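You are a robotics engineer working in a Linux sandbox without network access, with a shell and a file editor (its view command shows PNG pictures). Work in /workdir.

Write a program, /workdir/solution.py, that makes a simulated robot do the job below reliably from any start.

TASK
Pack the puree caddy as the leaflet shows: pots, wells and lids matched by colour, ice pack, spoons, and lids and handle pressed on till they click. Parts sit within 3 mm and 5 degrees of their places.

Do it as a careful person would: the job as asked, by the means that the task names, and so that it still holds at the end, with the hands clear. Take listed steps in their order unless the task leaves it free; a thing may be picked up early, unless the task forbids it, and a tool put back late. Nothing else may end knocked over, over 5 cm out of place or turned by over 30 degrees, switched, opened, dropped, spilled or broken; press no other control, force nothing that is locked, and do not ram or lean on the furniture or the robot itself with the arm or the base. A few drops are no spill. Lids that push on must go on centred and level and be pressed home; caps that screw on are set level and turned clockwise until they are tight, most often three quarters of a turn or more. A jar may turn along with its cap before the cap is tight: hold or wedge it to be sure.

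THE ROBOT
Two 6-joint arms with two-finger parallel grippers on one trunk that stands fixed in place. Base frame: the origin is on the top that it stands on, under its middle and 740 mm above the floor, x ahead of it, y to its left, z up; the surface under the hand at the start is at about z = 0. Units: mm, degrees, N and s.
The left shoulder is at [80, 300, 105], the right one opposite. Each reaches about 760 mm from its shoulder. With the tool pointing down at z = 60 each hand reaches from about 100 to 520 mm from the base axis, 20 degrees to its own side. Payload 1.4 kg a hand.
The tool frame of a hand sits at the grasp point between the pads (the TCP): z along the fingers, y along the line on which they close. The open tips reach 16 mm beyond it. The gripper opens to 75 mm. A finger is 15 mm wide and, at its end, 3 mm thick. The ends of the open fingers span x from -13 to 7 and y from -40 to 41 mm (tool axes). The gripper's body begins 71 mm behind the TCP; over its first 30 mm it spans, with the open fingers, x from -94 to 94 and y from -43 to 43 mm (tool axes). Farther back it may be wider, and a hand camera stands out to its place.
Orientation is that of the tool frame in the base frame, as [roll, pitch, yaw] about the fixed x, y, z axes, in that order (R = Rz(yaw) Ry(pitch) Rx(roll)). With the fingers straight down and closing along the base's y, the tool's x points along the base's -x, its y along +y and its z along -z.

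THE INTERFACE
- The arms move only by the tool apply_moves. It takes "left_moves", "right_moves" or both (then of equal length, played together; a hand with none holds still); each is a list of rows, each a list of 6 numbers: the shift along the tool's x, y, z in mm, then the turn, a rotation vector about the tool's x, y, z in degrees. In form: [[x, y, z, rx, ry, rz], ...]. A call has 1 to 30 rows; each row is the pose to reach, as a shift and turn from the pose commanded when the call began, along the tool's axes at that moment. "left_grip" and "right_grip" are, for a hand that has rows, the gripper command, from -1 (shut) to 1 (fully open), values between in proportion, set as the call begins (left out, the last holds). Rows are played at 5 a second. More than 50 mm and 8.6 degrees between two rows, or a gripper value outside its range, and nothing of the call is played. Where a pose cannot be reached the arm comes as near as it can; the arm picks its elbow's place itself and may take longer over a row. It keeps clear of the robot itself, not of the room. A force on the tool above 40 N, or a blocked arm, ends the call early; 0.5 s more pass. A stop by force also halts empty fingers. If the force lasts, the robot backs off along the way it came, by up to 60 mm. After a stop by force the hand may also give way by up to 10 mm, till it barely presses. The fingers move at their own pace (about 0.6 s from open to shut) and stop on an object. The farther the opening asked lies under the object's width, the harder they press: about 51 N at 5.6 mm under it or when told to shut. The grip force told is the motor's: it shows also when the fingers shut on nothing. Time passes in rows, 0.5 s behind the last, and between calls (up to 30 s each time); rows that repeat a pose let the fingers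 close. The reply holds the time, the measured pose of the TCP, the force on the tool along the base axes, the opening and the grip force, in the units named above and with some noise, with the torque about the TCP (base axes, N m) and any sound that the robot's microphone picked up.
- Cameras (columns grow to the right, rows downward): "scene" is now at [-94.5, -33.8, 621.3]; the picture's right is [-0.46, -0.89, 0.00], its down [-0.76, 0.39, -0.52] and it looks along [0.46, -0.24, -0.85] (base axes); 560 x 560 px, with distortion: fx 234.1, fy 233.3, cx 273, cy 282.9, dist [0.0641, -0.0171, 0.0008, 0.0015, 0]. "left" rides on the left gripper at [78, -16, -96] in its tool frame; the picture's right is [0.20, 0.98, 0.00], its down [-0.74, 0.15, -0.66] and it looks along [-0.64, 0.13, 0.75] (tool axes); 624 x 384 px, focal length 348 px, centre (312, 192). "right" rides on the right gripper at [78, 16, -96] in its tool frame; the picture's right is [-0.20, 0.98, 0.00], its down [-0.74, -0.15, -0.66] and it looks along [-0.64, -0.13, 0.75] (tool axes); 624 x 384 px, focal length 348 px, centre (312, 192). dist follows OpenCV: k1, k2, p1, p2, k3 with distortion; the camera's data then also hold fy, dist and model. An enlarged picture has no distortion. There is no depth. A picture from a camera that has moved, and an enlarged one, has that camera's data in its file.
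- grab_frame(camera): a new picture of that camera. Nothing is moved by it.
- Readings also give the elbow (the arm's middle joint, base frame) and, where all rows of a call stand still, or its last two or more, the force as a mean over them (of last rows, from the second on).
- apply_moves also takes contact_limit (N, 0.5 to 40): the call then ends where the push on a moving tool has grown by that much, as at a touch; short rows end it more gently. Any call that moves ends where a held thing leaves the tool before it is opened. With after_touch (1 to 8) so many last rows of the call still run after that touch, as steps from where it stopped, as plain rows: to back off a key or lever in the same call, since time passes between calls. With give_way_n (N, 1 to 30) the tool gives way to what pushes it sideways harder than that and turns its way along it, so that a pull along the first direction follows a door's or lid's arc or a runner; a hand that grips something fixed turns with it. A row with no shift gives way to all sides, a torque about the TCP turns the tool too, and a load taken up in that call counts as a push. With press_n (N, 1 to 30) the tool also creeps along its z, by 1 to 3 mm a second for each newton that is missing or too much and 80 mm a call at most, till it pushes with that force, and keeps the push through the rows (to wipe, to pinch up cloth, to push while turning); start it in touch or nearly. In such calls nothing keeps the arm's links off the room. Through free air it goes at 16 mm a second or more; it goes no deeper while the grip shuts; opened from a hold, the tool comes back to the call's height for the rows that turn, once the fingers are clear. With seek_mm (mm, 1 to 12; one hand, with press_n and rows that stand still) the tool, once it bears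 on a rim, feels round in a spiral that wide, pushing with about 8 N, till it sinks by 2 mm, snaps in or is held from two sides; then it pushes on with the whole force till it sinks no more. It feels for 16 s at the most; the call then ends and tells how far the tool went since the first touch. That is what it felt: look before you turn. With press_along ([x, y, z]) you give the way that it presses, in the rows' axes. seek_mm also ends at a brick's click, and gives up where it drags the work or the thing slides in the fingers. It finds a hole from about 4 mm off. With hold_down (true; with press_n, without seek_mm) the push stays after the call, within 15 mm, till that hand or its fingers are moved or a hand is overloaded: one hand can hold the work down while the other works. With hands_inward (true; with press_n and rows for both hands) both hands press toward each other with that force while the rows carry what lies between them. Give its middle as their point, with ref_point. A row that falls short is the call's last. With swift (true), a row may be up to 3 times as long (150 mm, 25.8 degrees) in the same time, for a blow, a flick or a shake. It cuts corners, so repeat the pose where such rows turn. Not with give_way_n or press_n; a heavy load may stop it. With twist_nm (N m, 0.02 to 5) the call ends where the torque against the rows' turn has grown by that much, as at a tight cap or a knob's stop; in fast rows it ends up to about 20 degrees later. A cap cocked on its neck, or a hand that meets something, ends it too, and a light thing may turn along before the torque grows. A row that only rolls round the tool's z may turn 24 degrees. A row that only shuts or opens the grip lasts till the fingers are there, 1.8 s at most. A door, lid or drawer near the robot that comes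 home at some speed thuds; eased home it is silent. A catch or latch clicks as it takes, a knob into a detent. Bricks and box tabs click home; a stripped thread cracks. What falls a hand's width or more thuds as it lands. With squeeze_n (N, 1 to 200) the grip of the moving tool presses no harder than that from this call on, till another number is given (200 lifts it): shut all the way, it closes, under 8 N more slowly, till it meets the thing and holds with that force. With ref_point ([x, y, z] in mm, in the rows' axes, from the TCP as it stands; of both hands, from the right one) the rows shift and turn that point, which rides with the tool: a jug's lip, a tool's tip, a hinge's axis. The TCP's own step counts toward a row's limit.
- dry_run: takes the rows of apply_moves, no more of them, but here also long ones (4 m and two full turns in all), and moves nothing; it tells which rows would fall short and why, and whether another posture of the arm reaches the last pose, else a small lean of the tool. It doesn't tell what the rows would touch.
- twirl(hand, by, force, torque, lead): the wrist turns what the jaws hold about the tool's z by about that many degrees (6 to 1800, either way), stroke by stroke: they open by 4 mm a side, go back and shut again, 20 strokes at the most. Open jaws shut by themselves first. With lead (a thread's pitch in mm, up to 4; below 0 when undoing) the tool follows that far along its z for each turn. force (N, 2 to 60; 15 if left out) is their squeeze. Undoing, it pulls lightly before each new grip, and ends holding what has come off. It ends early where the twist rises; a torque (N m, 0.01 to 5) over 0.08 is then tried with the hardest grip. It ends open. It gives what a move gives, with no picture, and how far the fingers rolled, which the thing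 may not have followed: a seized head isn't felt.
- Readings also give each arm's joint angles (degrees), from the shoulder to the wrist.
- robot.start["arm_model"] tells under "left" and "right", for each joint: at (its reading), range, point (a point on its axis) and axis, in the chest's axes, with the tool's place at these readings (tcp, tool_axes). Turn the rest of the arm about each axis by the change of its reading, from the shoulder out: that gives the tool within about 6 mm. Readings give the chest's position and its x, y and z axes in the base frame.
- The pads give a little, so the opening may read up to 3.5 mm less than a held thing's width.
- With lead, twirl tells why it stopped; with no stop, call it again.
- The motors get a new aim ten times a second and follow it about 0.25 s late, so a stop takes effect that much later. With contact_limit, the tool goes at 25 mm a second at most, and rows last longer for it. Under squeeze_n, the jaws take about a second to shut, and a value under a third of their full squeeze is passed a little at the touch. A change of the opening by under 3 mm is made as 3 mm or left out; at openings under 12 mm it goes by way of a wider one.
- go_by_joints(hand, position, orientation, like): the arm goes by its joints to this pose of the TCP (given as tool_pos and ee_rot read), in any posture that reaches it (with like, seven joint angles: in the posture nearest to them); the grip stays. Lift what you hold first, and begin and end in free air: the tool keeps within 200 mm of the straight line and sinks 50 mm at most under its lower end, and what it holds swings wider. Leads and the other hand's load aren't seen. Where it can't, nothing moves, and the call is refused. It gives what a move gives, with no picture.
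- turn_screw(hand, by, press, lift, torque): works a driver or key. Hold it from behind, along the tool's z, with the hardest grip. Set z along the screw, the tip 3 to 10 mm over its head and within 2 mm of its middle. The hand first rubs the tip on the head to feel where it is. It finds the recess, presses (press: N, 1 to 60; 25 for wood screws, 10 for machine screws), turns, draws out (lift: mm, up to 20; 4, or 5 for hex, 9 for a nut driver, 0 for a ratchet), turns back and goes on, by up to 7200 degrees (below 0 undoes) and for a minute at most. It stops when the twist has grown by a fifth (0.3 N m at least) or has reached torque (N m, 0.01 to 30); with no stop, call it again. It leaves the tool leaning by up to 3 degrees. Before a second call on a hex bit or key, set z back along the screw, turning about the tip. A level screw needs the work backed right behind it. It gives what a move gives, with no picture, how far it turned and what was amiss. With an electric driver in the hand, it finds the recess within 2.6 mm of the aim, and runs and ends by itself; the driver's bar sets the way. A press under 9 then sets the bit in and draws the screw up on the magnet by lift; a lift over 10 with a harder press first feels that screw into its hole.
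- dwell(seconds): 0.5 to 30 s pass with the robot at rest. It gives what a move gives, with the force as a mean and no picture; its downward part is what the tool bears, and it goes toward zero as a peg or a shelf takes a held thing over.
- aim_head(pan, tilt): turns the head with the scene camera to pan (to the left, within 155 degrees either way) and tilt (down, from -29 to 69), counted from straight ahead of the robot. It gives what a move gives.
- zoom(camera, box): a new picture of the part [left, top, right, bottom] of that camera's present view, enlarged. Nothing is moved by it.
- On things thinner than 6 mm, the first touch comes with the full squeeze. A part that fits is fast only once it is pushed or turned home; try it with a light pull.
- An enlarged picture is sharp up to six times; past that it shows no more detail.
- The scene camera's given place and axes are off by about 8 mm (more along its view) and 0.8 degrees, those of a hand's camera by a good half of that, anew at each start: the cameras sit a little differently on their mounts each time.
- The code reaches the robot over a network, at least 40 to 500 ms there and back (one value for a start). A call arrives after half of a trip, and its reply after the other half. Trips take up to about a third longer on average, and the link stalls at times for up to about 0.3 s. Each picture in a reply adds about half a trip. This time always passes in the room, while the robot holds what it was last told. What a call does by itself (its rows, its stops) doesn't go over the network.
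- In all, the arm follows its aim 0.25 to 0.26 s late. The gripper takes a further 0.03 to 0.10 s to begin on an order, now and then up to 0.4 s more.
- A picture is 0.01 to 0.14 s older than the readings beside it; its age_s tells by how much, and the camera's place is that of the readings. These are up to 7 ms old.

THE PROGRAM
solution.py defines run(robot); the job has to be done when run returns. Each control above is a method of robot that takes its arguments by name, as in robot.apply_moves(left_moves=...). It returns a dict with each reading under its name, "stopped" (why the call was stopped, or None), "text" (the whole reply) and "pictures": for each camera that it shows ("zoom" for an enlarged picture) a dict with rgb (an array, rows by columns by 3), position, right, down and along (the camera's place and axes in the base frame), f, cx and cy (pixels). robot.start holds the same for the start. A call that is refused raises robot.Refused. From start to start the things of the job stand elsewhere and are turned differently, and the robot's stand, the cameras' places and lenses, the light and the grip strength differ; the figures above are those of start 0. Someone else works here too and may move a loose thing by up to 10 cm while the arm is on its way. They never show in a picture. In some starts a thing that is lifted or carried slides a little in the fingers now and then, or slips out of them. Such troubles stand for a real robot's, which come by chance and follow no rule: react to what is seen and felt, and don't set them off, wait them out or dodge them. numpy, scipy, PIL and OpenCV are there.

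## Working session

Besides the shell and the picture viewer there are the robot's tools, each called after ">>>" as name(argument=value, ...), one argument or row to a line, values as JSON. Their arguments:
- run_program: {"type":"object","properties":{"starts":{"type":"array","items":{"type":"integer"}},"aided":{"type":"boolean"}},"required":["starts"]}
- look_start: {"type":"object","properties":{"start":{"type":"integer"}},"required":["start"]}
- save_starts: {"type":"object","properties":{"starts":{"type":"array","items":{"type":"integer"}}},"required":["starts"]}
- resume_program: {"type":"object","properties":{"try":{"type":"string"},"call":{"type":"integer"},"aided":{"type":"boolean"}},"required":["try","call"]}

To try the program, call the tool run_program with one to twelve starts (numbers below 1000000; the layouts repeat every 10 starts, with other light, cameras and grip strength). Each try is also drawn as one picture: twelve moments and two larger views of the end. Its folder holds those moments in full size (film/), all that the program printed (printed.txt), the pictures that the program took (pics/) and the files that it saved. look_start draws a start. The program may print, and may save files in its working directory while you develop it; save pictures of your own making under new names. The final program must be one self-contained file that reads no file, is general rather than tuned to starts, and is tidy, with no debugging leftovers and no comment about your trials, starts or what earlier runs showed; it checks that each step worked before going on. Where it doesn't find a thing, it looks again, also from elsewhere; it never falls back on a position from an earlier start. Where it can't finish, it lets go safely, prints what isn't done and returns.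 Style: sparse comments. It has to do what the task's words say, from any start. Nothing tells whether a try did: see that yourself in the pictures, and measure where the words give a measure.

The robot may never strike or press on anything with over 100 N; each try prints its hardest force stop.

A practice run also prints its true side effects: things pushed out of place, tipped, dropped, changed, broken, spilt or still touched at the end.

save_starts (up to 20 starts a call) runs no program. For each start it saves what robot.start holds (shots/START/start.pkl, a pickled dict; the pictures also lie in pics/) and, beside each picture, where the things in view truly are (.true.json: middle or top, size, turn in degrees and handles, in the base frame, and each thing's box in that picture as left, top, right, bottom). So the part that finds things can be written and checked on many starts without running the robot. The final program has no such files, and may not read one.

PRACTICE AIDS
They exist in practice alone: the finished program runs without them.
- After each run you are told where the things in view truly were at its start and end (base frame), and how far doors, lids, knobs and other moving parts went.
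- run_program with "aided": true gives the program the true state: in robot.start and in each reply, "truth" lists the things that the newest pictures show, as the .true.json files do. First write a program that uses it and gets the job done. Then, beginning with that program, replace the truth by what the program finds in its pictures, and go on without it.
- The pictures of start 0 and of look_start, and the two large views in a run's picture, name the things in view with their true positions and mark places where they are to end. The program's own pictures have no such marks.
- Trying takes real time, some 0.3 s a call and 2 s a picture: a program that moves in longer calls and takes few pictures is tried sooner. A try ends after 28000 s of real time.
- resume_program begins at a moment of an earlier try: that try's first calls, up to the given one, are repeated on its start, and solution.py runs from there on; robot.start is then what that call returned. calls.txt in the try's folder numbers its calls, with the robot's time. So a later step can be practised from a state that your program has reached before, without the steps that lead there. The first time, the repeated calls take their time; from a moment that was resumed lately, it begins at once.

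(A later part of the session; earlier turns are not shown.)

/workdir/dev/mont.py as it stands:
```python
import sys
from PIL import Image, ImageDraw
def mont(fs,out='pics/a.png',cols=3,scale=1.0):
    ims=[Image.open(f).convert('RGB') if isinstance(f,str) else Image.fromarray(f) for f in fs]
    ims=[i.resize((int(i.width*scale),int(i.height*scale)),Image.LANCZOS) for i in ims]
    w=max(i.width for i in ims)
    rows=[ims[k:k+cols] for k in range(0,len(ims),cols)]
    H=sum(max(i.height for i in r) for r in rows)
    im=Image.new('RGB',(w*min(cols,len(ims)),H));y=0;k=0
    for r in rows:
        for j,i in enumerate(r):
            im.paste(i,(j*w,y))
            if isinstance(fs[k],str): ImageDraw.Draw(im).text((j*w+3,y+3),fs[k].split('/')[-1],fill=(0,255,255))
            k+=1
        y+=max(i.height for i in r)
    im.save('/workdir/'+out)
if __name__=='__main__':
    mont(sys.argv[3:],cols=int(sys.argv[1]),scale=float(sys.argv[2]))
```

>>> run_program(
  starts=[0,1,2,3],
)

```text
start 0: the program ran to its end; ended at 99 s after 68 calls; force stops 0; side effects: none; picture: runs/005_start0/film.png
truly, at the start (base frame, mm): puree caddy middle [284.0, -241.0, 15.0], turned -91.0 degrees; carrot puree pot middle [318.0, 69.0, 39.0], turned -112.0 degrees; pea puree pot middle [238.0, -32.0, 39.0], turned -92.0 degrees; plum puree pot middle [323.0, -27.0, 39.0], turned -72.0 degrees; banana puree pot middle [233.0, 64.0, 39.0], turned -52.0 degrees; ice pack middle [420.0, 26.0, 35.0], turned -87.0 degrees; feeding spoon middle [395.0, -440.0, 71.0], turned -90.0 degrees; feeding spoon middle [395.0, -520.0, 71.0], turned -90.0 degrees; orange pot lid middle [240.0, -528.0, 15.0], turned -90.0 degrees; green pot lid middle [325.0, -432.0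, 15.0], turned -90.0 degrees; purple pot lid middle [240.0, -432.0, 15.0], turned -90.0 degrees; yellow pot lid middle [325.0, -528.0, 15.0], turned -90.0 degrees; caddy handle middle [437.0, -480.0, 70.0], turned -90.0 degrees; right caddy parts board middle [325.0, -480.0, 17.0], turned -90.0 degrees; small laundry bin middle [305.0, -735.0, 38.0], turned -90.0 degrees; orange t-shirt middle [317.0, -742.0, 33.0], its own corners (two of the hem, then the upper outer ends) [[262.0, -773.0, 6.0], [273.0, -707.0, 6.0], [298.0, -658.0, 8.0], [345.0, -766.0, 5.0]], the middle of its top edge [317.0, -680.0, 31.0], 21% lying open
truly, at the end (base frame, mm): puree caddy middle [284.0, -241.0, 15.0], turned -91.0 degrees; carrot puree pot middle [318.0, 69.0, 39.0], turned -112.0 degrees; pea puree pot middle [238.0, -32.0, 39.0], turned -92.0 degrees; plum puree pot middle [323.0, -27.0, 39.0], turned -72.0 degrees; banana puree pot middle [233.0, 64.0, 39.0], turned -52.0 degrees; ice pack middle [420.0, 26.0, 35.0], turned -87.0 degrees; feeding spoon middle [395.0, -440.0, 71.0], turned -90.0 degrees; feeding spoon middle [395.0, -520.0, 71.0], turned -90.0 degrees; orange pot lid middle [240.0, -528.0, 15.0], turned -90.0 degrees; green pot lid middle [325.0, -432.0, 15.0], turned -90.0 degrees; purple pot lid middle [240.0, -432.0, 15.0], turned -90.0 degrees; yellow pot lid middle [325.0, -528.0, 15.0], turned -90.0 degrees; caddy handle middle [437.0, -480.0, 70.0], turned -90.0 degrees; right caddy parts board middle [325.0, -480.0, 17.0], turned -90.0 degrees; left caddy parts board middle [321.0, 21.0, 7.0], turned -87.0 degrees; puree caddy leaflet middle [586.0, -312.0, 133.0], turned -90.0 degrees
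t 1.5 err [ 2.5 -2.5  1. ] [-0.3 -0.  -0.6] F [1.5, -1.8, 2.0] None []
0 t 4.4 err [0.8 0.1 0.6] [ 0.   0.  -0.7] F [2.0, -0.9, 2.0] None []
1 t 6.8 err [-2.   0.6  0.7] [ 0.2  0.4 -0.7] F [-3.3, 1.1, -2.8] None []
2 t 8.9 err [-1.1  1.1  0.6] [ 0.3  0.4 -0.1] F [1.4, -0.4, 0.9] None []
3 t 11.1 err [-2.9 -0.6  0.8] [-0.2  0.7 -0.5] F [1.6, 0.9, 1.8] None []
4 t 14.2 err [ 2.1 -0.8  1. ] [-0.3 -0.4  0.8] F [1.6, 0.5, 1.2] None []
5 t 17.3 err [ 1.3 -3.9 -1.3] [ 0.3 -0.5  0.7] F [-1.5, -1.3, -2.3] None []
6 t 19.3 err [-1.1 -3.8 -0.5] [0.1 0.3 0.3] F [1.7, -0.5, 0.5] None []
7 t 21.4 err [-3.1 -2.5  1.2] [ 0.1 -0.  -0.3] F [-0.6, 1.0, 1.7] None []
8 t 23.5 err [ 1.4 -2.  -1.5] [-0.2 -0.7 -0.5] F [-3.0, -0.4, -1.6] None []
9 t 25.9 err [-0.7 -0.3  0. ] [0.1 0.8 0.4] F [2.5, 0.3, 1.4] None []
10 t 28.4 err [ 1.3 -1.7 -1.1] [-0.4 -0.3 -0.5] F [-2.7, -0.5, -2.2] None []
11 t 31.0 err [ 0.3  1.8 -1.7] [ 0.8 -0.3  0.5] F [-3.3, -2.3, -1.0] None []
12 t 33.7 err [-0.3 -1.3 -0.7] [-0.7  0.3  0.8] F [1.7, 0.3, 1.0] None []
13 t 37.1 err [ 1.2 -0.2  1.1] [-0.3 -0.4 -0.6] F [-1.0, -0.4, 1.0] None []
14 t 40.0 err [-1.2 -0.1  1.6] [-0.3  0.  -0.8] F [-2.2, 0.0, -1.4] None []
15 t 45.9 err [ 0.1 -1.2  0.6] [-0.2 -0.2  0.7] F [3.9, 0.7, 1.5] None []
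16 t 48.2 err [-2.  -3.7  0.2] [-0.1 -0.   0.7] F [-3.1, -0.1, -0.5] None []
17 t 54.8 err [-0.7 -0.5  0. ] [-0.4  0.5 -0.9] F [3.6, 0.1, 1.2] None []
18 t 61.1 err [ 1.4  0.8 -0.8] [-0.   0.   0.8] F [3.2, 0.1, 0.3] None []
19 t 63.6 err [-1.4  0.5  0. ] [-0.2  0.5 -0.7] F [2.9, 1.3, 2.1] None []
20 t 65.8 err [-1.3 -1.9  0.2] [-0.6  0.3 -0.7] F [2.1, 1.6, 1.7] None []
21 t 68.3 err [-0.5  0.9  1. ] [ 0.7 -0.2  0.6] F [-3.1, -1.4, -2.8] None []
22 t 70.4 err [-1.6 -3.9 -0.3] [-0.8  0.3  0.6] F [1.4, 1.1, 0.1] None []
23 t 72.8 err [ 0.2  0.6 -0.1] [ 0.6 -0.1 -0.6] F [2.7, 2.4, 1.9] None []
24 t 75.9 err [-2.6 -0.9  0.7] [ 0.   0.4 -0.9] F [1.0, 1.4, 1.2] None []
25 t 79.0 err [-0.9 -1.   0.6] [-0.1  0.1 -1. ] F [-0.5, -0.2, 1.7] None []
26 t 82.0 err [-0.2 -0.4 -2.3] [0.2 0.1 0.7] F [-0.8, -0.8, -2.2] None []
 t 84.5 err [-0.2 -0.1 -2.1] [0.2 0.1 0.3] F [-0.5, 0.1, -1.4] None []
 t 87.2 err [ 0.1 -0.5 -2.1] [0.3 0.  0.1] F [2.9, 1.6, 1.6] None []
 t 89.8 err [ 0.1 -0.9 -2.1] [0.3 0.  0. ] F [1.7, 1.8, 1.4] None []
 t 92.5 err [ 0.1 -0.8 -2.1] [0.3 0.  0. ] F [0.6, 0.1, -0.3] None []
 t 95.2 err [-0.1 -1.2 -1.9] [ 0.3 -0.  -0.2] F [2.0, 0.3, 0.7] None []
 t 97.8 err [-0.1 -1.2 -2. ] [ 0.3 -0.  -0.1] F [0.6, 0.6, 0.7] None []

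start 1: the program ran to its end; ended at 72 s after 68 calls; force stops 0; side effects: none; picture: runs/005_start1/film.png
truly, at the start (base frame, mm): puree caddy middle [279.0, -237.0, 15.0], turned -95.0 degrees; carrot puree pot middle [330.0, 59.0, 39.0], turned -112.0 degrees; pea puree pot middle [250.0, -41.0, 39.0], turned -92.0 degrees; plum puree pot middle [335.0, -37.0, 39.0], turned -72.0 degrees; banana puree pot middle [245.0, 55.0, 39.0], turned -52.0 degrees; ice pack middle [432.0, 16.0, 35.0], turned -87.0 degrees; feeding spoon middle [395.0, -440.0, 71.0], turned -90.0 degrees; feeding spoon middle [395.0, -520.0, 71.0], turned -90.0 degrees; orange pot lid middle [240.0, -528.0, 15.0], turned -90.0 degrees; green pot lid middle [325.0, -432.0, 15.0], turned -90.0 degrees; purple pot lid middle [240.0, -432.0, 15.0], turned -90.0 degrees; yellow pot lid middle [325.0, -528.0, 15.0], turned -90.0 degrees; caddy handle middle [437.0, -480.0, 70.0], turned -90.0 degrees; right caddy parts board middle [325.0, -480.0, 17.0], turned -90.0 degrees; small laundry bin middle [305.0, -735.0, 38.0], turned -90.0 degrees; orange t-shirt middle [317.0, -742.0, 33.0], its own corners (two of the hem, then the upper outer ends) [[262.0, -773.0, 6.0], [273.0, -707.0, 6.0], [298.0, -658.0, 8.0], [345.0, -766.0, 5.0]], the middle of its top edge [317.0, -680.0, 31.0], 21% lying open
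truly, at the end (base frame, mm): puree caddy middle [279.0, -237.0, 15.0], turned -95.0 degrees; carrot puree pot middle [330.0, 59.0, 39.0], turned -112.0 degrees; pea puree pot middle [250.0, -41.0, 39.0], turned -92.0 degrees; plum puree pot middle [335.0, -37.0, 39.0], turned -72.0 degrees; banana puree pot middle [245.0, 55.0, 39.0], turned -52.0 degrees; ice pack middle [432.0, 16.0, 35.0], turned -87.0 degrees; feeding spoon middle [395.0, -440.0, 71.0], turned -90.0 degrees; feeding spoon middle [395.0, -520.0, 71.0], turned -90.0 degrees; orange pot lid middle [240.0, -528.0, 15.0], turned -90.0 degrees; green pot lid middle [325.0, -432.0, 15.0], turned -90.0 degrees; purple pot lid middle [240.0, -432.0, 15.0], turned -90.0 degrees; yellow pot lid middle [325.0, -528.0, 15.0], turned -90.0 degrees; caddy handle middle [437.0, -480.0, 70.0], turned -90.0 degrees; left caddy parts board middle [332.0, 11.0, 7.0], turned -87.0 degrees; right caddy parts board middle [325.0, -480.0, 17.0], turned -90.0 degrees; puree caddy leaflet middle [587.0, -229.0, 133.0], turned -90.0 degrees
 -0.1] [-0.4  0.1 -0.5] F [1.6, -2.7, 1.6] None []
0 t 3.5 err [ 1.7 -1.3 -0.1] [-0.2 -0.2 -0.8] F [-0.3, -0.2, 0.2] None []
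1 t 5.0 err [-2.5  0.6 -0.4] [ 0.1  0.4 -0.6] F [-2.6, 0.0, -2.3] None []
2 t 6.3 err [-1.6  1.1  1.2] [0.1 0.4 0.2] F [-0.2, 0.3, 1.8] None []
3 t 7.8 err [-3.  -0.9  0. ] [ 0.   0.8 -0.7] F [3.1, 0.6, 1.0] None []
4 t 10.1 err [ 3.3 -0.8  0.6] [-0.3 -0.6  0.9] F [-0.7, 0.5, 1.4] None []
5 t 12.4 err [ 1.5 -0.6 -0.2] [ 0.3 -0.6  0.7] F [-1.7, -0.4, -2.6] None []
6 t 13.7 err [-1.9 -0.9  1.8] [-0.1  0.5  0.2] F [3.3, 0.5, 1.9] None []
7 t 15.0 err [-1.8  0.6  1.4] [ 0.   0.2 -0.5] F [-0.2, 1.0, 1.9] None []
8 t 16.3 err [ 1.7 -0.2 -1.4] [-0.5 -0.6 -0.4] F [-2.8, -0.8, -1.8] None []
9 t 18.0 err [-2.4 -0.2  0.2] [0.4 0.7 0.5] F [2.0, 0.6, 1.3] None []
10 t 19.7 err [ 2.  -1.3 -0.5] [-0.5 -0.5 -0.6] F [-2.3, 1.6, -1.4] None []
11 t 21.6 err [ 0.4  0.5 -0.3] [ 0.8 -0.1  0.6] F [-2.5, -1.5, -2.0] None []
12 t 23.5 err [-0.1 -2.2  0.3] [-0.5  0.4  0.5] F [3.0, 0.5, 0.9] None []
13 t 26.2 err [ 0.7 -0.7  0.8] [-0.2 -0.2 -0.9] F [2.7, 1.1, 0.6] None []
14 t 28.3 err [-1.8 -1.6  1.2] [-0.4  0.4 -1. ] F [-2.6, -0.8, -0.8] None []
15 t 33.4 err [ 1.6 -0.6 -0.1] [-0.1 -0.1  0.6] F [3.8, -0.3, 0.6] None []
16 t 34.9 err [-1.9 -1.8  0.6] [-0.1  0.1  0.7] F [-4.0, -0.9, -2.2] None []
17 t 40.8 err [-1.6 -0.5  0.1] [-0.3  0.3 -0.6] F [2.9, 1.7, 1.0] None []
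18 t 46.3 err [ 1.9 -0.4  0.7] [ 0.1 -0.2  0.7] F [4.6, 0.1, 1.6] None []
19 t 48.0 err [-0.6 -0.1  0.8] [-0.3  0.6 -0.6] F [2.6, 1.6, 1.7] None []
20 t 49.5 err [-0.8 -2.2 -0.3] [-0.7  0.6 -0.4] F [1.8, 2.1, 0.9] None []
21 t 51.2 err [0.8 1.9 0.5] [ 0.6 -0.3  0.7] F [-3.1, -2.6, -1.6] None []
22 t 52.5 err [-1.6 -2.6 -0.5] [-0.8  0.4  0.5] F [3.6, 2.0, 2.0] None []
23 t 54.2 err [2.2 1.7 0.7] [ 0.4 -0.3 -0.7] F [2.7, 1.6, 0.8] None []
24 t 56.5 err [-1.  -0.7  0.8] [ 0.   0.4 -0.7] F [2.2, 1.2, 2.2] None []
25 t 58.8 err [-2.   0.3  1.1] [-0.2  0.4 -0.7] F [2.7, -0.2, 1.5] None []
26 t 61.1 err [ 1.1 -0.5 -0.6] [ 0.1 -0.2  0.8] F [-0.2, -0.2, -2.0] None []
 t 62.8 err [ 0.8 -0.4 -0.4] [ 0.1 -0.1  0.5] F [-0.2, -1.1, -2.1] None []
 t 64.7 err [ 0.9  0.  -0.2] [ 0.2 -0.2  0.4] F [-0.1, -0.5, -1.3] None []
 t 66.6 err [ 0.7  0.  -0.1] [ 0.2 -0.3  0.2] F [0.4, -0.1, 0.0] None []
 t 68.5 err [ 0.8  0.  -0.3] [ 0.2 -0.2 -0.1] F [0.8, -0.4, -0.9] None []
 t 70.4 err [ 0.6 -0.2 -0.1] [ 0.2 -0.4 -0.1] F [1.1, 1.2, -1.2] None []
 t 72.3 err [ 0.6  0.2 -0.3] [ 0.1 -0.3  0.1] F [-1.2, -0.5, -1.2] None []

start 2: the program ran to its end; ended at 82 s after 68 calls; force stops 0; side effects: none; picture: runs/005_start2/film.png
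truly, at the start (base frame, mm): puree caddy middle [288.0, -231.0, 15.0], turned -93.0 degrees; carrot puree pot middle [324.0, 58.0, 39.0], turned -115.0 degrees; pea puree pot middle [239.0, -38.0, 39.0], turned -95.0 degrees; plum puree pot middle [324.0, -38.0, 39.0], turned -75.0 degrees; banana puree pot middle [239.0, 58.0, 39.0], turned -55.0 degrees; ice pack middle [424.0, 10.0, 35.0], turned -90.0 degrees; feeding spoon middle [399.0, -448.0, 71.0], turned -95.0 degrees; feeding spoon middle [392.0, -528.0, 71.0], turned -95.0 degrees; orange pot lid middle [237.0, -522.0, 15.0], turned -95.0 degrees; green pot lid middle [330.0, -434.0, 15.0], turned -95.0 degrees; purple pot lid middle [245.0, -427.0, 15.0], turned -95.0 degrees; yellow pot lid middle [321.0, -530.0, 15.0], turned -95.0 degrees; caddy handle middle [437.0, -492.0, 70.0], turned -95.0 degrees; right caddy parts board middle [326.0, -482.0, 17.0], turned -95.0 degrees; small laundry bin middle [305.0, -735.0, 38.0], turned -90.0 degrees; orange t-shirt middle [317.0, -742.0, 33.0], its own corners (two of the hem, then the upper outer ends) [[262.0, -773.0, 6.0], [273.0, -707.0, 6.0], [298.0, -658.0, 8.0], [345.0, -766.0, 5.0]], the middle of its top edge [317.0, -680.0, 31.0], 21% lying open
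truly, at the end (base frame, mm): puree caddy middle [288.0, -231.0, 15.0], turned -93.0 degrees; carrot puree pot middle [324.0, 58.0, 39.0], turned -115.0 degrees; pea puree pot middle [239.0, -38.0, 39.0], turned -95.0 degrees; plum puree pot middle [324.0, -38.0, 39.0], turned -75.0 degrees; banana puree pot middle [239.0, 58.0, 39.0], turned -55.0 degrees; ice pack middle [424.0, 10.0, 35.0], turned -90.0 degrees; feeding spoon middle [399.0, -448.0, 71.0], turned -95.0 degrees; feeding spoon middle [392.0, -528.0, 71.0], turned -95.0 degrees; orange pot lid middle [237.0, -522.0, 15.0], turned -95.0 degrees; green pot lid middle [330.0, -434.0, 15.0], turned -95.0 degrees; purple pot lid middle [245.0, -427.0, 15.0], turned -95.0 degrees; yellow pot lid middle [321.0, -530.0, 15.0], turned -95.0 degrees; caddy handle middle [437.0, -492.0, 70.0], turned -95.0 degrees; left caddy parts board middle [324.0, 10.0, 7.0], turned -90.0 degrees; right caddy parts board middle [326.0, -482.0, 17.0], turned -95.0 degrees; puree caddy leaflet middle [582.0, -160.0, 133.0], turned -90.0 degrees
 t 1.4 err [ 1.  -2.4  1.2] [-0.4  0.1 -0.6] F [2.0, -2.1, 1.5] None []
0 t 3.8 err [-0.6  0.4 -1.3] [ 0.1  0.1 -0.8] F [1.1, -1.5, 2.0] None []
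1 t 5.5 err [-3.2  0.4 -1. ] [ 0.2  0.2 -0.6] F [-3.4, 0.6, -1.4] None []
2 t 7.1 err [-2.   1.3 -0.8] [ 0.4  0.3 -0.2] F [0.0, -0.2, 1.6] None []
3 t 8.9 err [-2.9 -0.6 -1.1] [-0.2  0.8 -0.5] F [2.7, 0.0, 2.3] None []
4 t 11.4 err [ 2.3 -1.6  0.5] [-0.2 -0.5  0.9] F [1.5, 0.9, 0.3] None []
5 t 14.0 err [ 2.7 -0.6 -0.8] [ 0.4 -0.1  0.9] F [-2.3, -1.2, -2.0] None []
6 t 15.6 err [-0.4 -0.5  0.8] [0.2 0.6 0.5] F [0.8, 0.2, 1.7] None []
7 t 17.1 err [-0.2  0.2  1.4] [ 0.2  0.5 -0.4] F [-1.1, 1.5, 1.3] None []
8 t 18.7 err [ 2.8 -0.9 -0.4] [-0.2 -0.6 -0.4] F [-2.6, 0.3, -1.0] None []
9 t 20.9 err [-1.6 -0.4  0.6] [0.4 0.9 0.6] F [1.9, -0.4, 1.2] None []
10 t 22.9 err [ 1.9 -1.8 -1.5] [-0.6 -0.3 -0.7] F [-3.8, 1.3, -1.6] None []
11 t 25.0 err [-0.5  1.4 -1.2] [1.  0.  0.6] F [-3.1, -2.1, -1.2] None []
12 t 27.2 err [-0.6 -2.9  0.4] [-0.7  0.3  0.7] F [-1.3, -0.1, 0.3] None []
13 t 30.1 err [-0.2 -2.2 -0.6] [-0.6  0.2 -0.8] F [1.3, 1.2, 0.6] None []
14 t 32.6 err [-2.6 -1.2 -0.2] [-0.4  0.3 -0.7] F [-3.2, -1.8, -1.1] None []
15 t 38.0 err [ 1.2 -0.5  0.2] [-0.2 -0.2  0.6] F [3.1, 1.0, 0.9] None []
16 t 39.7 err [-0.6  0.7  0.2] [-0.3 -0.1  0.8] F [-3.3, -0.4, -1.6] None []
17 t 45.8 err [-1.8 -0.1  0.5] [-0.4  0.3 -0.7] F [2.1, 0.9, 0.8] None []
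18 t 51.8 err [ 1.1  0.3 -0.6] [ 0.  -0.   0.6] F [3.9, 0.7, 0.5] None []
19 t 53.8 err [-1.6  0.4  1.4] [-0.3  0.7 -0.8] F [3.1, 0.5, 0.8] None []
20 t 55.6 err [-2.  -2.  -0.6] [-0.8  0.4 -0.5] F [1.6, 2.7, 2.4] None []
21 t 57.6 err [-0.6  1.9  0.2] [ 0.6 -0.4  0.7] F [-2.8, -2.6, -2.6] None []
22 t 59.2 err [-2.8 -3.2 -0.4] [-1.1  0.3  0.3] F [3.0, 1.8, 0.0] None []
23 t 61.1 err [2.3 5.1 0.2] [ 0.4 -0.  -0.7] F [2.5, 1.2, 0.7] None []
24 t 63.7 err [0.6 2.6 1.9] [-0.1  0.4 -0.8] F [2.2, 1.5, 1.0] None []
25 t 66.4 err [-2.3  1.   1.2] [-0.4  0.4 -1.1] F [0.3, -0.1, 0.8] None []
26 t 68.9 err [ 2.7  0.6 -0.3] [ 0.2 -0.2  0.8] F [-1.5, -1.5, -1.4] None []
 t 70.9 err [ 2.4  0.8 -0.1] [ 0.2 -0.2  0.4] F [-1.7, -2.5, -2.0] None []
 t 73.0 err [ 2.5  1.1 -0.1] [ 0.2 -0.3  0.4] F [2.8, -1.2, 1.5] None []
 t 75.2 err [2.4 1.5 0. ] [ 0.1 -0.2  0.3] F [0.8, 0.0, 1.2] None []
 t 77.4 err [2.1 1.2 0.1] [ 0.2 -0.3  0.2] F [2.2, 1.1, 0.7] None []
 t 79.5 err [2.5 0.7 0. ] [ 0.2 -0.2  0.1] F [1.3, 0.7, -1.0] None []
 t 81.7 err [2.4 1.2 0. ] [ 0.2 -0.3  0.2] F [1.9, 0.7, 0.2] None []

start 3: the program ran to its end; ended at 102 s after 68 calls; force stops 0; side effects: none; picture: runs/005_start3/film.png
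truly, at the start (base frame, mm): puree caddy middle [266.0, -226.0, 15.0], turned -88.0 degrees; carrot puree pot middle [330.0, 77.0, 39.0], turned -110.0 degrees; pea puree pot middle [253.0, -26.0, 39.0], turned -90.0 degrees; plum puree pot middle [338.0, -19.0, 39.0], turned -70.0 degrees; banana puree pot middle [245.0, 70.0, 39.0], turned -50.0 degrees; ice pack middle [434.0, 37.0, 35.0], turned -85.0 degrees; feeding spoon middle [375.0, -442.0, 71.0], turned -87.0 degrees; feeding spoon middle [379.0, -522.0, 71.0], turned -87.0 degrees; orange pot lid middle [225.0, -539.0, 15.0], turned -87.0 degrees; green pot lid middle [304.0, -438.0, 15.0], turned -87.0 degrees; purple pot lid middle [220.0, -443.0, 15.0], turned -87.0 degrees; yellow pot lid middle [310.0, -534.0, 15.0], turned -87.0 degrees; caddy handle middle [419.0, -480.0, 70.0], turned -87.0 degrees; right caddy parts board middle [307.0, -486.0, 17.0], turned -87.0 degrees; small laundry bin middle [305.0, -735.0, 38.0], turned -90.0 degrees; orange t-shirt middle [317.0, -742.0, 33.0], its own corners (two of the hem, then the upper outer ends) [[262.0, -773.0, 6.0], [273.0, -707.0, 6.0], [298.0, -658.0, 8.0], [345.0, -766.0, 5.0]], the middle of its top edge [317.0, -680.0, 31.0], 21% lying open
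truly, at the end (base frame, mm): puree caddy middle [266.0, -226.0, 15.0], turned -88.0 degrees; carrot puree pot middle [330.0, 77.0, 39.0], turned -110.0 degrees; pea puree pot middle [253.0, -26.0, 39.0], turned -90.0 degrees; plum puree pot middle [338.0, -19.0, 39.0], turned -70.0 degrees; banana puree pot middle [245.0, 70.0, 39.0], turned -50.0 degrees; ice pack middle [434.0, 37.0, 35.0], turned -85.0 degrees; feeding spoon middle [375.0, -442.0, 71.0], turned -87.0 degrees; feeding spoon middle [379.0, -522.0, 71.0], turned -87.0 degrees; orange pot lid middle [225.0, -539.0, 15.0], turned -87.0 degrees; green pot lid middle [304.0, -438.0, 15.0], turned -87.0 degrees; purple pot lid middle [220.0, -443.0, 15.0], turned -87.0 degrees; yellow pot lid middle [310.0, -534.0, 15.0], turned -87.0 degrees; caddy handle middle [419.0, -480.0, 70.0], turned -87.0 degrees; right caddy parts board middle [307.0, -486.0, 17.0], turned -87.0 degrees; left caddy parts board middle [334.0, 29.0, 7.0], turned -85.0 degrees; puree caddy leaflet middle [594.0, -184.0, 133.0], turned -93.0 degrees
rr [ 1.1 -1.2 -0.8] [-0.3  0.1 -0.6] F [1.6, -2.8, 1.3] None []
0 t 4.5 err [0.8 0.3 0. ] [-0.2 -0.3 -0.8] F [3.0, 0.1, 1.6] None []
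1 t 6.9 err [-3.4  1.4 -1. ] [ 0.3  0.5 -1. ] F [-3.0, 1.6, -2.6] None []
2 t 9.0 err [-1.7  0.5 -1.1] [ 0.4  0.4 -0.5] F [2.6, -1.0, 1.5] None []
3 t 11.4 err [-2.9 -1.4 -0.1] [-0.4  0.7 -0.8] F [2.5, 1.0, 1.2] None []
4 t 14.5 err [ 2.8 -1.6 -0.1] [-0.3 -0.7  0.8] F [2.0, 0.6, 0.8] None []
5 t 17.7 err [ 0.5 -0.8 -0.4] [ 0.3 -0.3  0.8] F [-2.5, -0.8, -3.5] None []
6 t 19.8 err [-2.2 -1.3  0.5] [-0.   0.6  0.2] F [1.0, 0.9, 1.6] None []
7 t 22.0 err [-1.2  0.9  0.8] [ 0.1  0.3 -0.6] F [-1.0, 1.1, 0.8] None []
8 t 24.1 err [ 2.7 -0.3 -0.4] [-0.6 -0.6 -0.6] F [-2.4, 0.1, -0.1] None []
9 t 26.7 err [-2.2  0.6  0.2] [0.4 0.8 0.7] F [1.3, 0.8, 1.8] None []
10 t 29.2 err [ 1.5 -1.2 -1.6] [-0.7 -0.3 -0.7] F [-2.4, 0.1, -2.5] None []
11 t 32.0 err [-0.1  1.7 -0.1] [ 0.9 -0.1  0.6] F [-1.5, -2.3, -2.0] None []
12 t 34.7 err [-1.3 -2.6  0.5] [-0.8  0.1  0.8] F [3.1, 1.9, 0.4] None []
13 t 38.3 err [ 1.3 -0.7 -0.1] [-0.5  0.1 -0.8] F [2.4, 1.0, 1.8] None []
14 t 41.2 err [-1.6 -1.1 -1.2] [-0.4  0.3 -0.8] F [-2.9, -0.7, -1.2] None []
15 t 47.2 err [ 1.1  0.2 -0.1] [-0.1 -0.3  0.8] F [4.2, 0.5, 1.2] None []
16 t 49.5 err [-0.1 -0.5 -0.7] [-0.2  0.1  0.7] F [-3.0, -0.3, -1.4] None []
17 t 56.3 err [-2.1 -1.1 -0.8] [-0.4  0.6 -0.8] F [3.6, 1.8, 1.0] None []
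18 t 62.6 err [ 2.   0.4 -0.3] [ 0.  -0.   0.8] F [1.3, 0.4, -1.2] None []
19 t 65.3 err [-1.3 -1.2 -0.1] [-0.3  0.7 -0.8] F [1.9, 1.6, 1.5] None []
20 t 67.8 err [-0.6 -2.1 -0.8] [-0.6  0.5 -0.5] F [2.3, 1.4, 1.7] None []
21 t 70.3 err [0.2 2.2 0.2] [ 0.6 -0.3  0.9] F [-1.5, -1.5, -1.4] None []
22 t 72.5 err [-1.6 -2.5 -1.7] [-1.   0.4  0.5] F [1.0, 1.7, 0.1] None []
23 t 75.0 err [1.4 1.7 1.1] [ 0.6  0.1 -0.9] F [3.3, 2.2, 1.4] None []
24 t 78.2 err [-1.3  1.1  0.6] [-0.1  0.4 -1. ] F [2.2, 1.6, 0.8] None []
25 t 81.3 err [-2.3 -0.1  1. ] [-0.4  0.2 -1.1] F [-0.9, -0.1, 1.9] None []
26 t 84.6 err [ 0.2 -0.5 -0.5] [0.1 0.1 0.7] F [-1.5, -0.6, -1.9] None []
 t 87.2 err [ 0.3 -0.5 -0.2] [0.2 0.  0.3] F [0.8, 1.4, -0.1] None []
 t 89.9 err [ 0.2 -0.3 -0.3] [ 0.2 -0.1  0.3] F [2.4, 0.9, 1.1] None []
 t 92.7 err [-0.1 -0.2 -0.3] [ 0.2 -0.1  0.3] F [3.0, 1.1, 1.3] None []
 t 95.4 err [-0.2  0.4 -0.4] [ 0.1 -0.1  0.2] F [-1.3, -0.7, -0.4] None []
 t 98.2 err [-0.1  0.1 -0.2] [ 0.2 -0.1  0. ] F [0.3, 0.1, -1.0] None []
 t 100.9 err [-0.3  0.1 -0.2] [ 0.2 -0.2  0. ] F [-0.9, 0.3, -0.4] None []
```

```bash
cd /workdir; ls runs/
```

```text
002_start1
003_start0
004_start0
005_start0
005_start1
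005_start2
005_start3
```

```bash
cd /workdir; cat > dev/geo.py <<'E'
import numpy as np, cv2, pickle, sys
sys.path.insert(0,'/workdir/dev')
from scipy.spatial.transform import Rotation as Ro
from scipy.optimize import least_squares
from mont import mont
np.set_printoptions(precision=2,suppress=True,linewidth=160)
def rv(v): return Ro.from_rotvec(np.radians(v)).as_matrix()
def camR(p): 
    u,_,vt=np.linalg.svd(np.array([p['right'],p['down'],p['along']]).T); return u@vt
def proj(p,X,R=None,t=None):
    R=camR(p) if R is None else R; t=np.array(p['position']) if t is None else t
    c=(np.asarray(X)-t)@R
    return np.stack([p['f']*c[...,0]/c[...,2]+p['cx'],p['f']*c[...,1]/c[...,2]+p['cy']],-1)
def rect(p,c,yaw,z,w=130,h=100,s=4,R=None,t=None):
    u,v=np.meshgrid(np.arange(-w*s,w*s)/s,-np.arange(-h*s,h*s)/s)
    X=np.stack([u,v,0*u],-1)@rv([0,0,yaw]).T+[c[0],c[1],z]
    uv=proj(p,X,R,t).astype(np.float32)-0.5
    return cv2.remap(p['rgb'],uv[...,0],uv[...,1],cv2.INTER_CUBIC)
E
python3 -c "
import sys; sys.path.insert(0,'dev')
from geo import *
L=pickle.load(open('runs/005_start1/log.pkl','rb'))
p=L[0]['pictures']['zoom']
a=rect(p,(279,-237),-95,30,s=3)
b=rect(L[6]['pictures']['right'],(279,-237),-95,30,s=3)
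mont([a,b,L[6]['pictures']['right']['rgb'],L[4]['pictures']['right']['rgb']],cols=2)
"
```

```text
(no output)
```

View /workdir/pics/a.png

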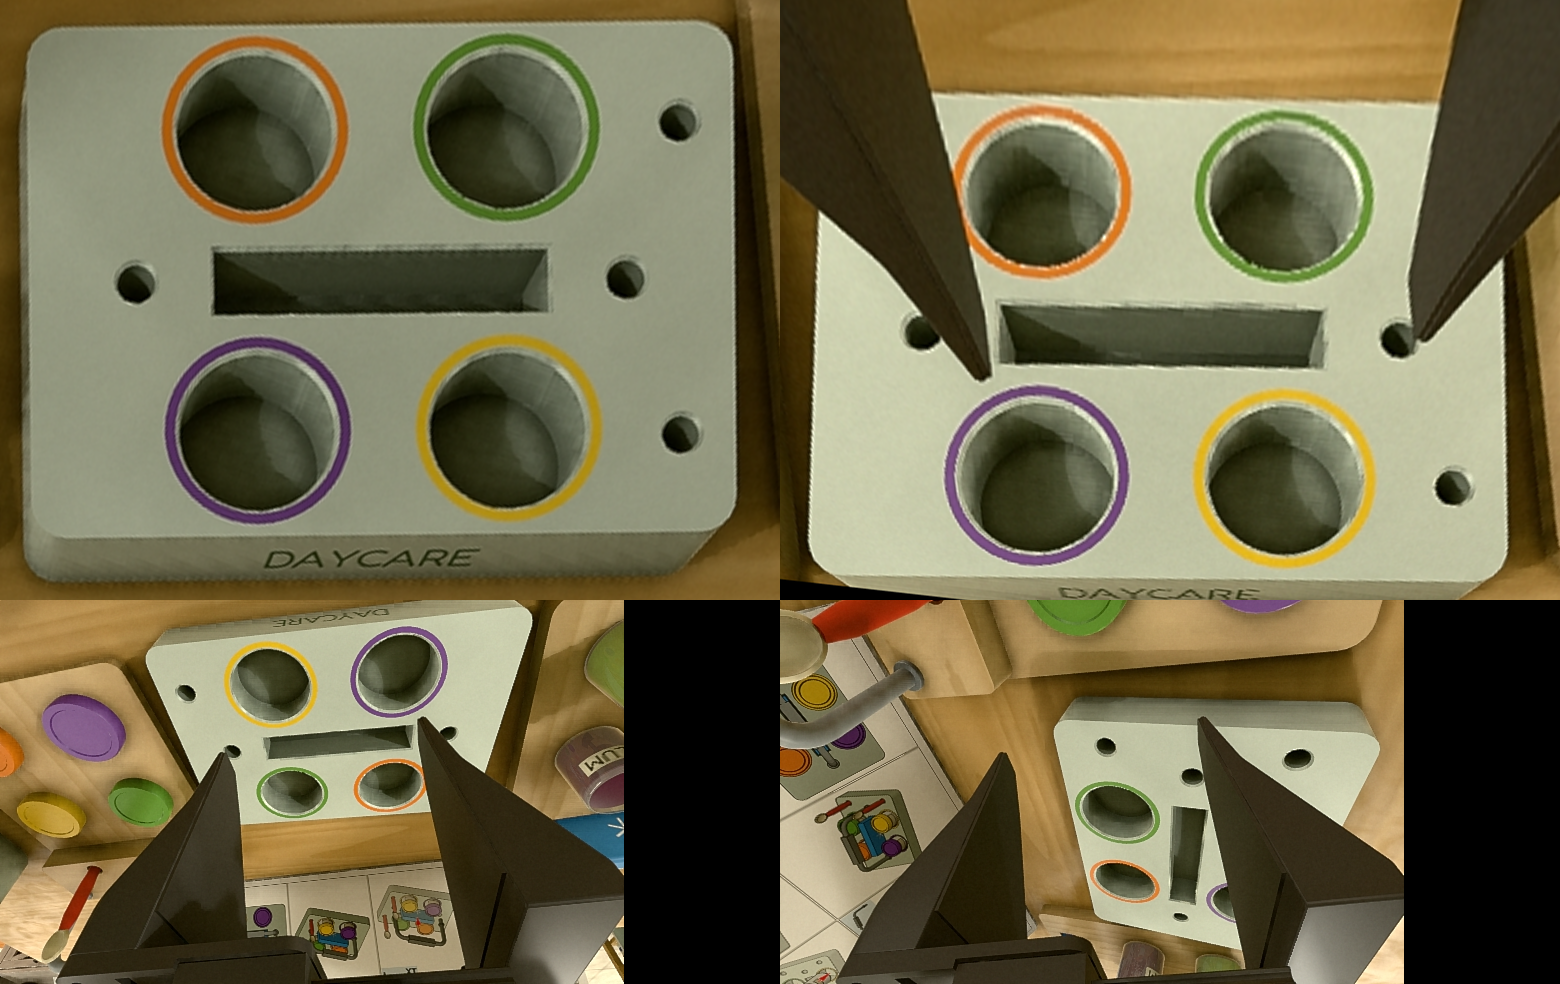

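```bash
cd /workdir; cat > dev/pnp.py <<'E'
from geo import *
import json
from scipy import ndimage as ndi
WELL={'orange':(-42,50),'green':(42,50),'purple':(-42,-50),'yellow':(42,-50)}
def truth(s):
    return {t['name']:t for t in json.load(open(f'/workdir/shots/{s%10}/pics/000_scene.true.json'))['things']}
def white(rgb):
    f=rgb.reshape(-1,3).astype(np.float32)[::7]
    s=f.sum(1); m=(s>np.percentile(s,50))&(f[:,1]>f[:,0]*0.97)&(f[:,2]>0.7*f[:,1])&(f[:,2]<1.05*f[:,1])
    return np.median(f[m],0)
DIR={'orange':(1,-.3,-.7),'green':(-.3,1,-.7),'purple':(.3,-1,.7),'yellow':(.6,.4,-1)}
def feats(rgb,w):
    g=rgb.astype(np.float32)/w
    return {k:(g@np.array(v,np.float32)).astype(np.float32) for k,v in DIR.items()}
def samp(img,uv):
    sh=uv.shape[:-1]; u=(uv.reshape(-1,sh[-1],2)-0.5).astype(np.float32)
    return cv2.remap(img,u[...,0],u[...,1],cv2.INTER_LINEAR,borderMode=cv2.BORDER_CONSTANT,borderValue=np.nan).reshape(sh)
A=np.linspace(0,2*np.pi,48,endpoint=False); U=np.stack([np.cos(A),np.sin(A),0*A],1)
def fit(p,R,t,geo=None,coarse=True):
    # R,t camera in caddy frame (top z=0)
    F=feats(p['rgb'],white(p['rgb']))
    C={k:np.array([*v,0.]) for k,v in WELL.items()}
    if coarse:
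        G={}
        for k in F:
            r=cv2.GaussianBlur(F[k],(0,0),1.5)-cv2.GaussianBlur(F[k],(0,0),5)
            G[k]=cv2.GaussianBlur(np.clip(r,-.1,.15),(0,0),1.5)
        best=(-9,None)
        for roll in (-4,-2,0,2,4):
          for sc in (-10,0,10):
            for a in np.arange(-7,7.1,0.5):
                bs=np.arange(-7,7.1,0.5)
                Rs=R@Ro.from_rotvec(np.radians(np.stack([0*bs+a,bs,0*bs+roll],1))).as_matrix()
                tt=t+R[:,2]*sc; s=0
                for k in C:
                    c=(C[k]+29.5*U[::2]-tt)@Rs
                    uv=p['f']*c[...,:2]/c[...,2:]+[p['cx'],p['cy']]
                    s=s+np.nansum(samp(G[k],uv),1)
                i=np.argmax(s)
                if s[i]>best[0]: best=(s[i],Rs[i],tt)
        _,R,t=best
    for rng in (6,4,2.5,2):
        X=[];N=[];M=[]
        for k in C:
            rr=29.5+np.arange(-rng-3,rng+3.01,0.25)
            P=C[k]+U[:,None]*rr[None,:,None]
            v=samp(F[k],proj(p,P,R,t))
            v=ndi.gaussian_filter1d(v,2,axis=1)
            rid=np.minimum(v[:,12:-12]-v[:,:-24],v[:,12:-12]-v[:,24:])
            for i in range(len(U)):
                if np.isnan(rid[i]).any(): continue
                j=np.argmax(rid[i])
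                if rid[i,j]<0.12: continue
                seg=v[i,j:j+25]; w=np.clip(seg-(max(seg[0],seg[-1])+0.4*rid[i,j]),0,None)
                r=(w*rr[j:j+25]).sum()/w.sum()
                M.append(proj(p,C[k]+U[i]*r,R,t)); X.append(C[k]+U[i]*29.5); N.append([-U[i,1],U[i,0],0])
        X=np.array(X);M=np.array(M);N=np.array(N)
        if len(X)<30: return None
        tg=proj(p,X+N*.1,R,t)-proj(p,X,R,t); tg/=np.linalg.norm(tg,axis=1)[:,None]; n=np.stack([tg[:,1],-tg[:,0]],1)
        f=lambda x:((proj(p,X,rv(x[:3])@R,t+x[3:])-M)*n).sum(1)
        r=least_squares(f,np.zeros(6),loss='cauchy',f_scale=rng/6)
        R,t=rv(r.x[:3])@R,t+r.x[3:]
    cov=np.linalg.inv(r.jac.T@r.jac)*np.median(abs(r.fun))**2*2.2
    return R,t,len(X),np.median(abs(r.fun)),np.sqrt(np.diag(cov))
if __name__=='__main__':
  out={}
  for s in range(4):
    L=pickle.load(open(f'/workdir/runs/005_start{s}/log.pkl','rb'))
    T=truth(s)['puree caddy']; Rc=rv([0,0,T['yaw']]); tc=np.array(T['centre'][:2]+[30.])
    out[s]=[]
    for l in L:
        p=list(l['pictures'].values())[0]
        R0=camR(p);t0=np.array(p['position'])
        r=fit(p,Rc.T@R0,Rc.T@(t0-tc))
        if r is None: print(s,l['tag'],'none'); continue
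        R=Rc@r[0];t=Rc@r[1]+tc
        e=np.degrees(Ro.from_matrix(R@R0.T).as_rotvec())
        if 'right_tool_pos' in l:
            tcp=np.array(l['right_tool_pos']); d=R@R0.T@(tcp-t0)+t-tcp
            out[s].append(dict(q=l['right_joint angles'],R=R,t=t,R0=R0,t0=t0,tcp=tcp,rot=l['right_ee_rot'],n=r[2],res=r[3],sd=r[4],F=l['right_wrist_force'],tag=l['tag'],tq=l['right_torque']))
        else: d=t-t0
        if s<2: print(s,l['tag'],r[2],round(r[3],2),'rot',e,'tcp',d,'sd',r[4].max().round(2))
  pickle.dump(out,open('/workdir/dev/pnp.pkl','wb'))
E
time python3 dev/pnp.py
```

```text
0 sc 192 0.14 rot [ 0.4  -0.04  1.42] tcp [ 1.82 -4.36 -2.14] sd 0.55
0 v0 144 0.21 rot [1.06 0.26 2.61] tcp [ 0.66  1.85 -4.25] sd 0.59
0 v1 122 0.18 rot [0.94 0.46 2.61] tcp [ 0.07  2.21 -4.07] sd 0.47
0 v2 141 0.19 rot [0.57 0.49 2.56] tcp [-0.21  1.23 -2.93] sd 0.35
0 v3 126 0.19 rot [-0.1   0.56  2.7 ] tcp [ 0.09  2.08 -4.08] sd 0.39
0 v4 140 0.16 rot [0.36 0.43 2.97] tcp [-0.18  0.71 -2.57] sd 0.2
0 v5 184 0.17 rot [-0.15  0.18  2.73] tcp [-2.29 -0.3  -2.21] sd 0.31
0 v6 172 0.18 rot [-0.19  0.25  2.72] tcp [-2.44 -0.48 -2.28] sd 0.24
0 v7 168 0.19 rot [-0.12  0.25  2.76] tcp [-2.46 -0.43 -2.16] sd 0.19
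0 v8 158 0.21 rot [ 0.24 -0.06  2.79] tcp [-1.22  0.44 -1.65] sd 0.22
0 v9 176 0.17 rot [-0.74  0.45  2.63] tcp [-2.61 -0.68 -3.62] sd 0.18
0 v10 172 0.17 rot [-0.08 -0.34  2.72] tcp [-2.34  0.56 -2.41] sd 0.19
0 v11 167 0.18 rot [-0.03  0.61  2.67] tcp [-1.19 -0.39 -1.94] sd 0.21
0 v12 161 0.2 rot [-0.36  0.28  2.94] tcp [-2.67  0.53 -2.03] sd 0.23
0 v13 168 0.19 rot [-0.08  0.3   2.86] tcp [-1.63  0.1  -1.97] sd 0.17
0 v14 160 0.21 rot [-0.13  0.61  2.76] tcp [-1.   -0.53 -2.01] sd 0.23
0 v15 176 0.2 rot [-0.41  0.3   2.62] tcp [-1.66  1.21 -2.32] sd 0.23
0 v16 166 0.17 rot [-0.43  0.33  2.94] tcp [-2.29  2.84 -1.74] sd 0.16
0 v17 159 0.2 rot [-0.1   0.71  2.86] tcp [-0.47  0.29 -2.  ] sd 0.2
0 v18 177 0.17 rot [-0.59  0.3   2.62] tcp [-1.84  0.94 -2.23] sd 0.33
0 v19 145 0.14 rot [-0.73  0.23  2.66] tcp [-2.5  -0.08 -2.61] sd 0.22
0 v20 139 0.14 rot [-1.25 -0.18  2.73] tcp [-3.33  0.16 -3.87] sd 0.22
0 v21 124 0.15 rot [-0.83  0.19  2.75] tcp [-2.48  1.33 -2.56] sd 0.32
0 v22 107 0.12 rot [-1.27 -0.04  2.99] tcp [-3.53  1.79 -3.34] sd 0.3
0 v23 145 0.15 rot [-0.67  0.14  2.5 ] tcp [-1.84 -0.27 -2.68] sd 0.25
0 v24 173 0.18 rot [-0.16  0.27  2.83] tcp [-2.58 -0.19 -2.19] sd 0.22
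0 v25 139 0.19 rot [0.47 0.51 2.64] tcp [-1.11  0.26 -2.36] sd 0.25
0 v26 175 0.19 rot [-0.08  0.23  2.74] tcp [-2.14 -0.29 -2.61] sd 0.22
0 g 175 0.19 rot [-0.07  0.22  2.74] tcp [-2.16 -0.26 -2.59] sd 0.23
0 g 156 0.18 rot [-0.14  0.23  2.91] tcp [-2.36 -0.05 -2.41] sd 0.29
0 g 138 0.19 rot [-0.11  0.22  2.91] tcp [-2.37 -0.15 -2.4 ] sd 0.4
0 g 126 0.17 rot [-0.21  0.21  2.85] tcp [-2.52 -0.1  -2.28] sd 0.37
0 g 126 0.13 rot [-0.14  0.26  2.97] tcp [-2.46 -0.15 -2.26] sd 0.21
0 g 128 0.12 rot [-0.15  0.26  2.92] tcp [-2.49 -0.3  -2.24] sd 0.21
1 sc 192 0.16 rot [-0.04  0.4  -0.64] tcp [-2.53  3.41  5.2 ] sd 0.59
1 v0 129 0.17 rot [-1.72 -2.45  0.1 ] tcp [ 1.2  -3.31  4.61] sd 0.49
1 v1 125 0.15 rot [-1.22 -2.7  -0.08] tcp [ 1.03 -1.08  5.03] sd 0.41
1 v2 127 0.15 rot [-0.86 -2.93  0.25] tcp [1.85 1.57 5.83] sd 0.31
1 v3 109 0.15 rot [-1.21 -2.75  0.05] tcp [-0.89  1.26  8.79] sd 0.46
1 v4 137 0.16 rot [-1.48 -2.71  0.66] tcp [ 3.39 -1.69  5.05] sd 0.21
1 v5 192 0.16 rot [-0.99 -2.49  0.35] tcp [ 1.11 -1.81  3.34] sd 0.28
1 v6 178 0.17 rot [-1.11 -2.21  0.19] tcp [ 0.69 -1.68  3.61] sd 0.22
1 v7 164 0.2 rot [-1.09 -2.31  0.37] tcp [ 0.77 -1.13  3.49] sd 0.22
1 v8 157 0.21 rot [-1.11 -2.79  0.65] tcp [ 3.1  -1.18  1.05] sd 0.21
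1 v9 176 0.19 rot [-0.89 -2.15 -0.2 ] tcp [-0.3  -1.08  5.65] sd 0.2
1 v10 175 0.18 rot [-1.7  -2.37  0.21] tcp [ 0.97 -4.18  1.95] sd 0.2
1 v11 168 0.16 rot [-0.32 -2.44  0.39] tcp [1.87 2.01 3.45] sd 0.17
1 v12 158 0.18 rot [-1.04 -1.92  0.53] tcp [-1.06 -1.82  3.69] sd 0.19
1 v13 159 0.19 rot [-1.27 -2.67  0.27] tcp [ 2.75 -0.33  4.1 ] sd 0.17
1 v14 154 0.2 rot [-0.72 -3.07 -0.05] tcp [3.58 1.77 5.03] sd 0.25
1 v15 164 0.2 rot [-0.76 -1.56  0.31] tcp [-3.57 -1.57  4.37] sd 0.23
1 v16 169 0.18 rot [-0.71 -1.5   0.6 ] tcp [-5.1  -0.01  4.77] sd 0.19
1 v17 147 0.18 rot [-0.49 -3.02  0.21] tcp [2.76 4.33 5.91] sd 0.2
1 v18 175 0.14 rot [-0.54 -1.51  0.29] tcp [-3.07 -0.3   4.12] sd 0.24
1 v19 147 0.11 rot [-0.41 -1.67  0.02] tcp [-2.03  0.61  3.99] sd 0.15
1 v20 143 0.12 rot [-0.68 -1.74  0.09] tcp [-3.71 -0.3   4.21] sd 0.17
1 v21 111 0.11 rot [-0.17 -1.8   0.64] tcp [-4.08  2.56  4.13] sd 0.23
1 v22 97 0.09 rot [-0.58 -1.44  0.43] tcp [-5.35  1.24  4.23] sd 0.26
1 v23 145 0.1 rot [-0.29 -1.75 -0.12] tcp [-1.63  1.12  3.92] sd 0.15
1 v24 177 0.17 rot [-1.13 -2.37  0.12] tcp [ 1.04 -0.81  3.22] sd 0.21
1 v25 136 0.17 rot [-1.49 -2.45  0.08] tcp [ 2.38 -2.28  4.59] sd 0.28
1 v26 180 0.18 rot [-1.01 -2.45  0.39] tcp [ 1.49 -1.19  3.24] sd 0.21
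1 g 180 0.18 rot [-1.   -2.4   0.24] tcp [ 1.24 -1.13  3.38] sd 0.21
1 g 156 0.19 rot [-0.98 -2.39  0.19] tcp [ 1.26 -1.32  3.34] sd 0.3
1 g 139 0.16 rot [-0.97 -2.41  0.24] tcp [ 1.15 -1.38  3.42] sd 0.36
1 g 123 0.16 rot [-1.01 -2.43  0.31] tcp [ 1.02 -0.95  3.27] sd 0.37
1 g 124 0.14 rot [-0.96 -2.35  0.39] tcp [ 1.04 -1.13  3.22] sd 0.26
1 g 138 0.15 rot [-0.94 -2.35  0.18] tcp [ 1.01 -1.3   3.33] sd 0.23
real	0m17.542s
user	0m15.977s
sys	0m0.275s
```

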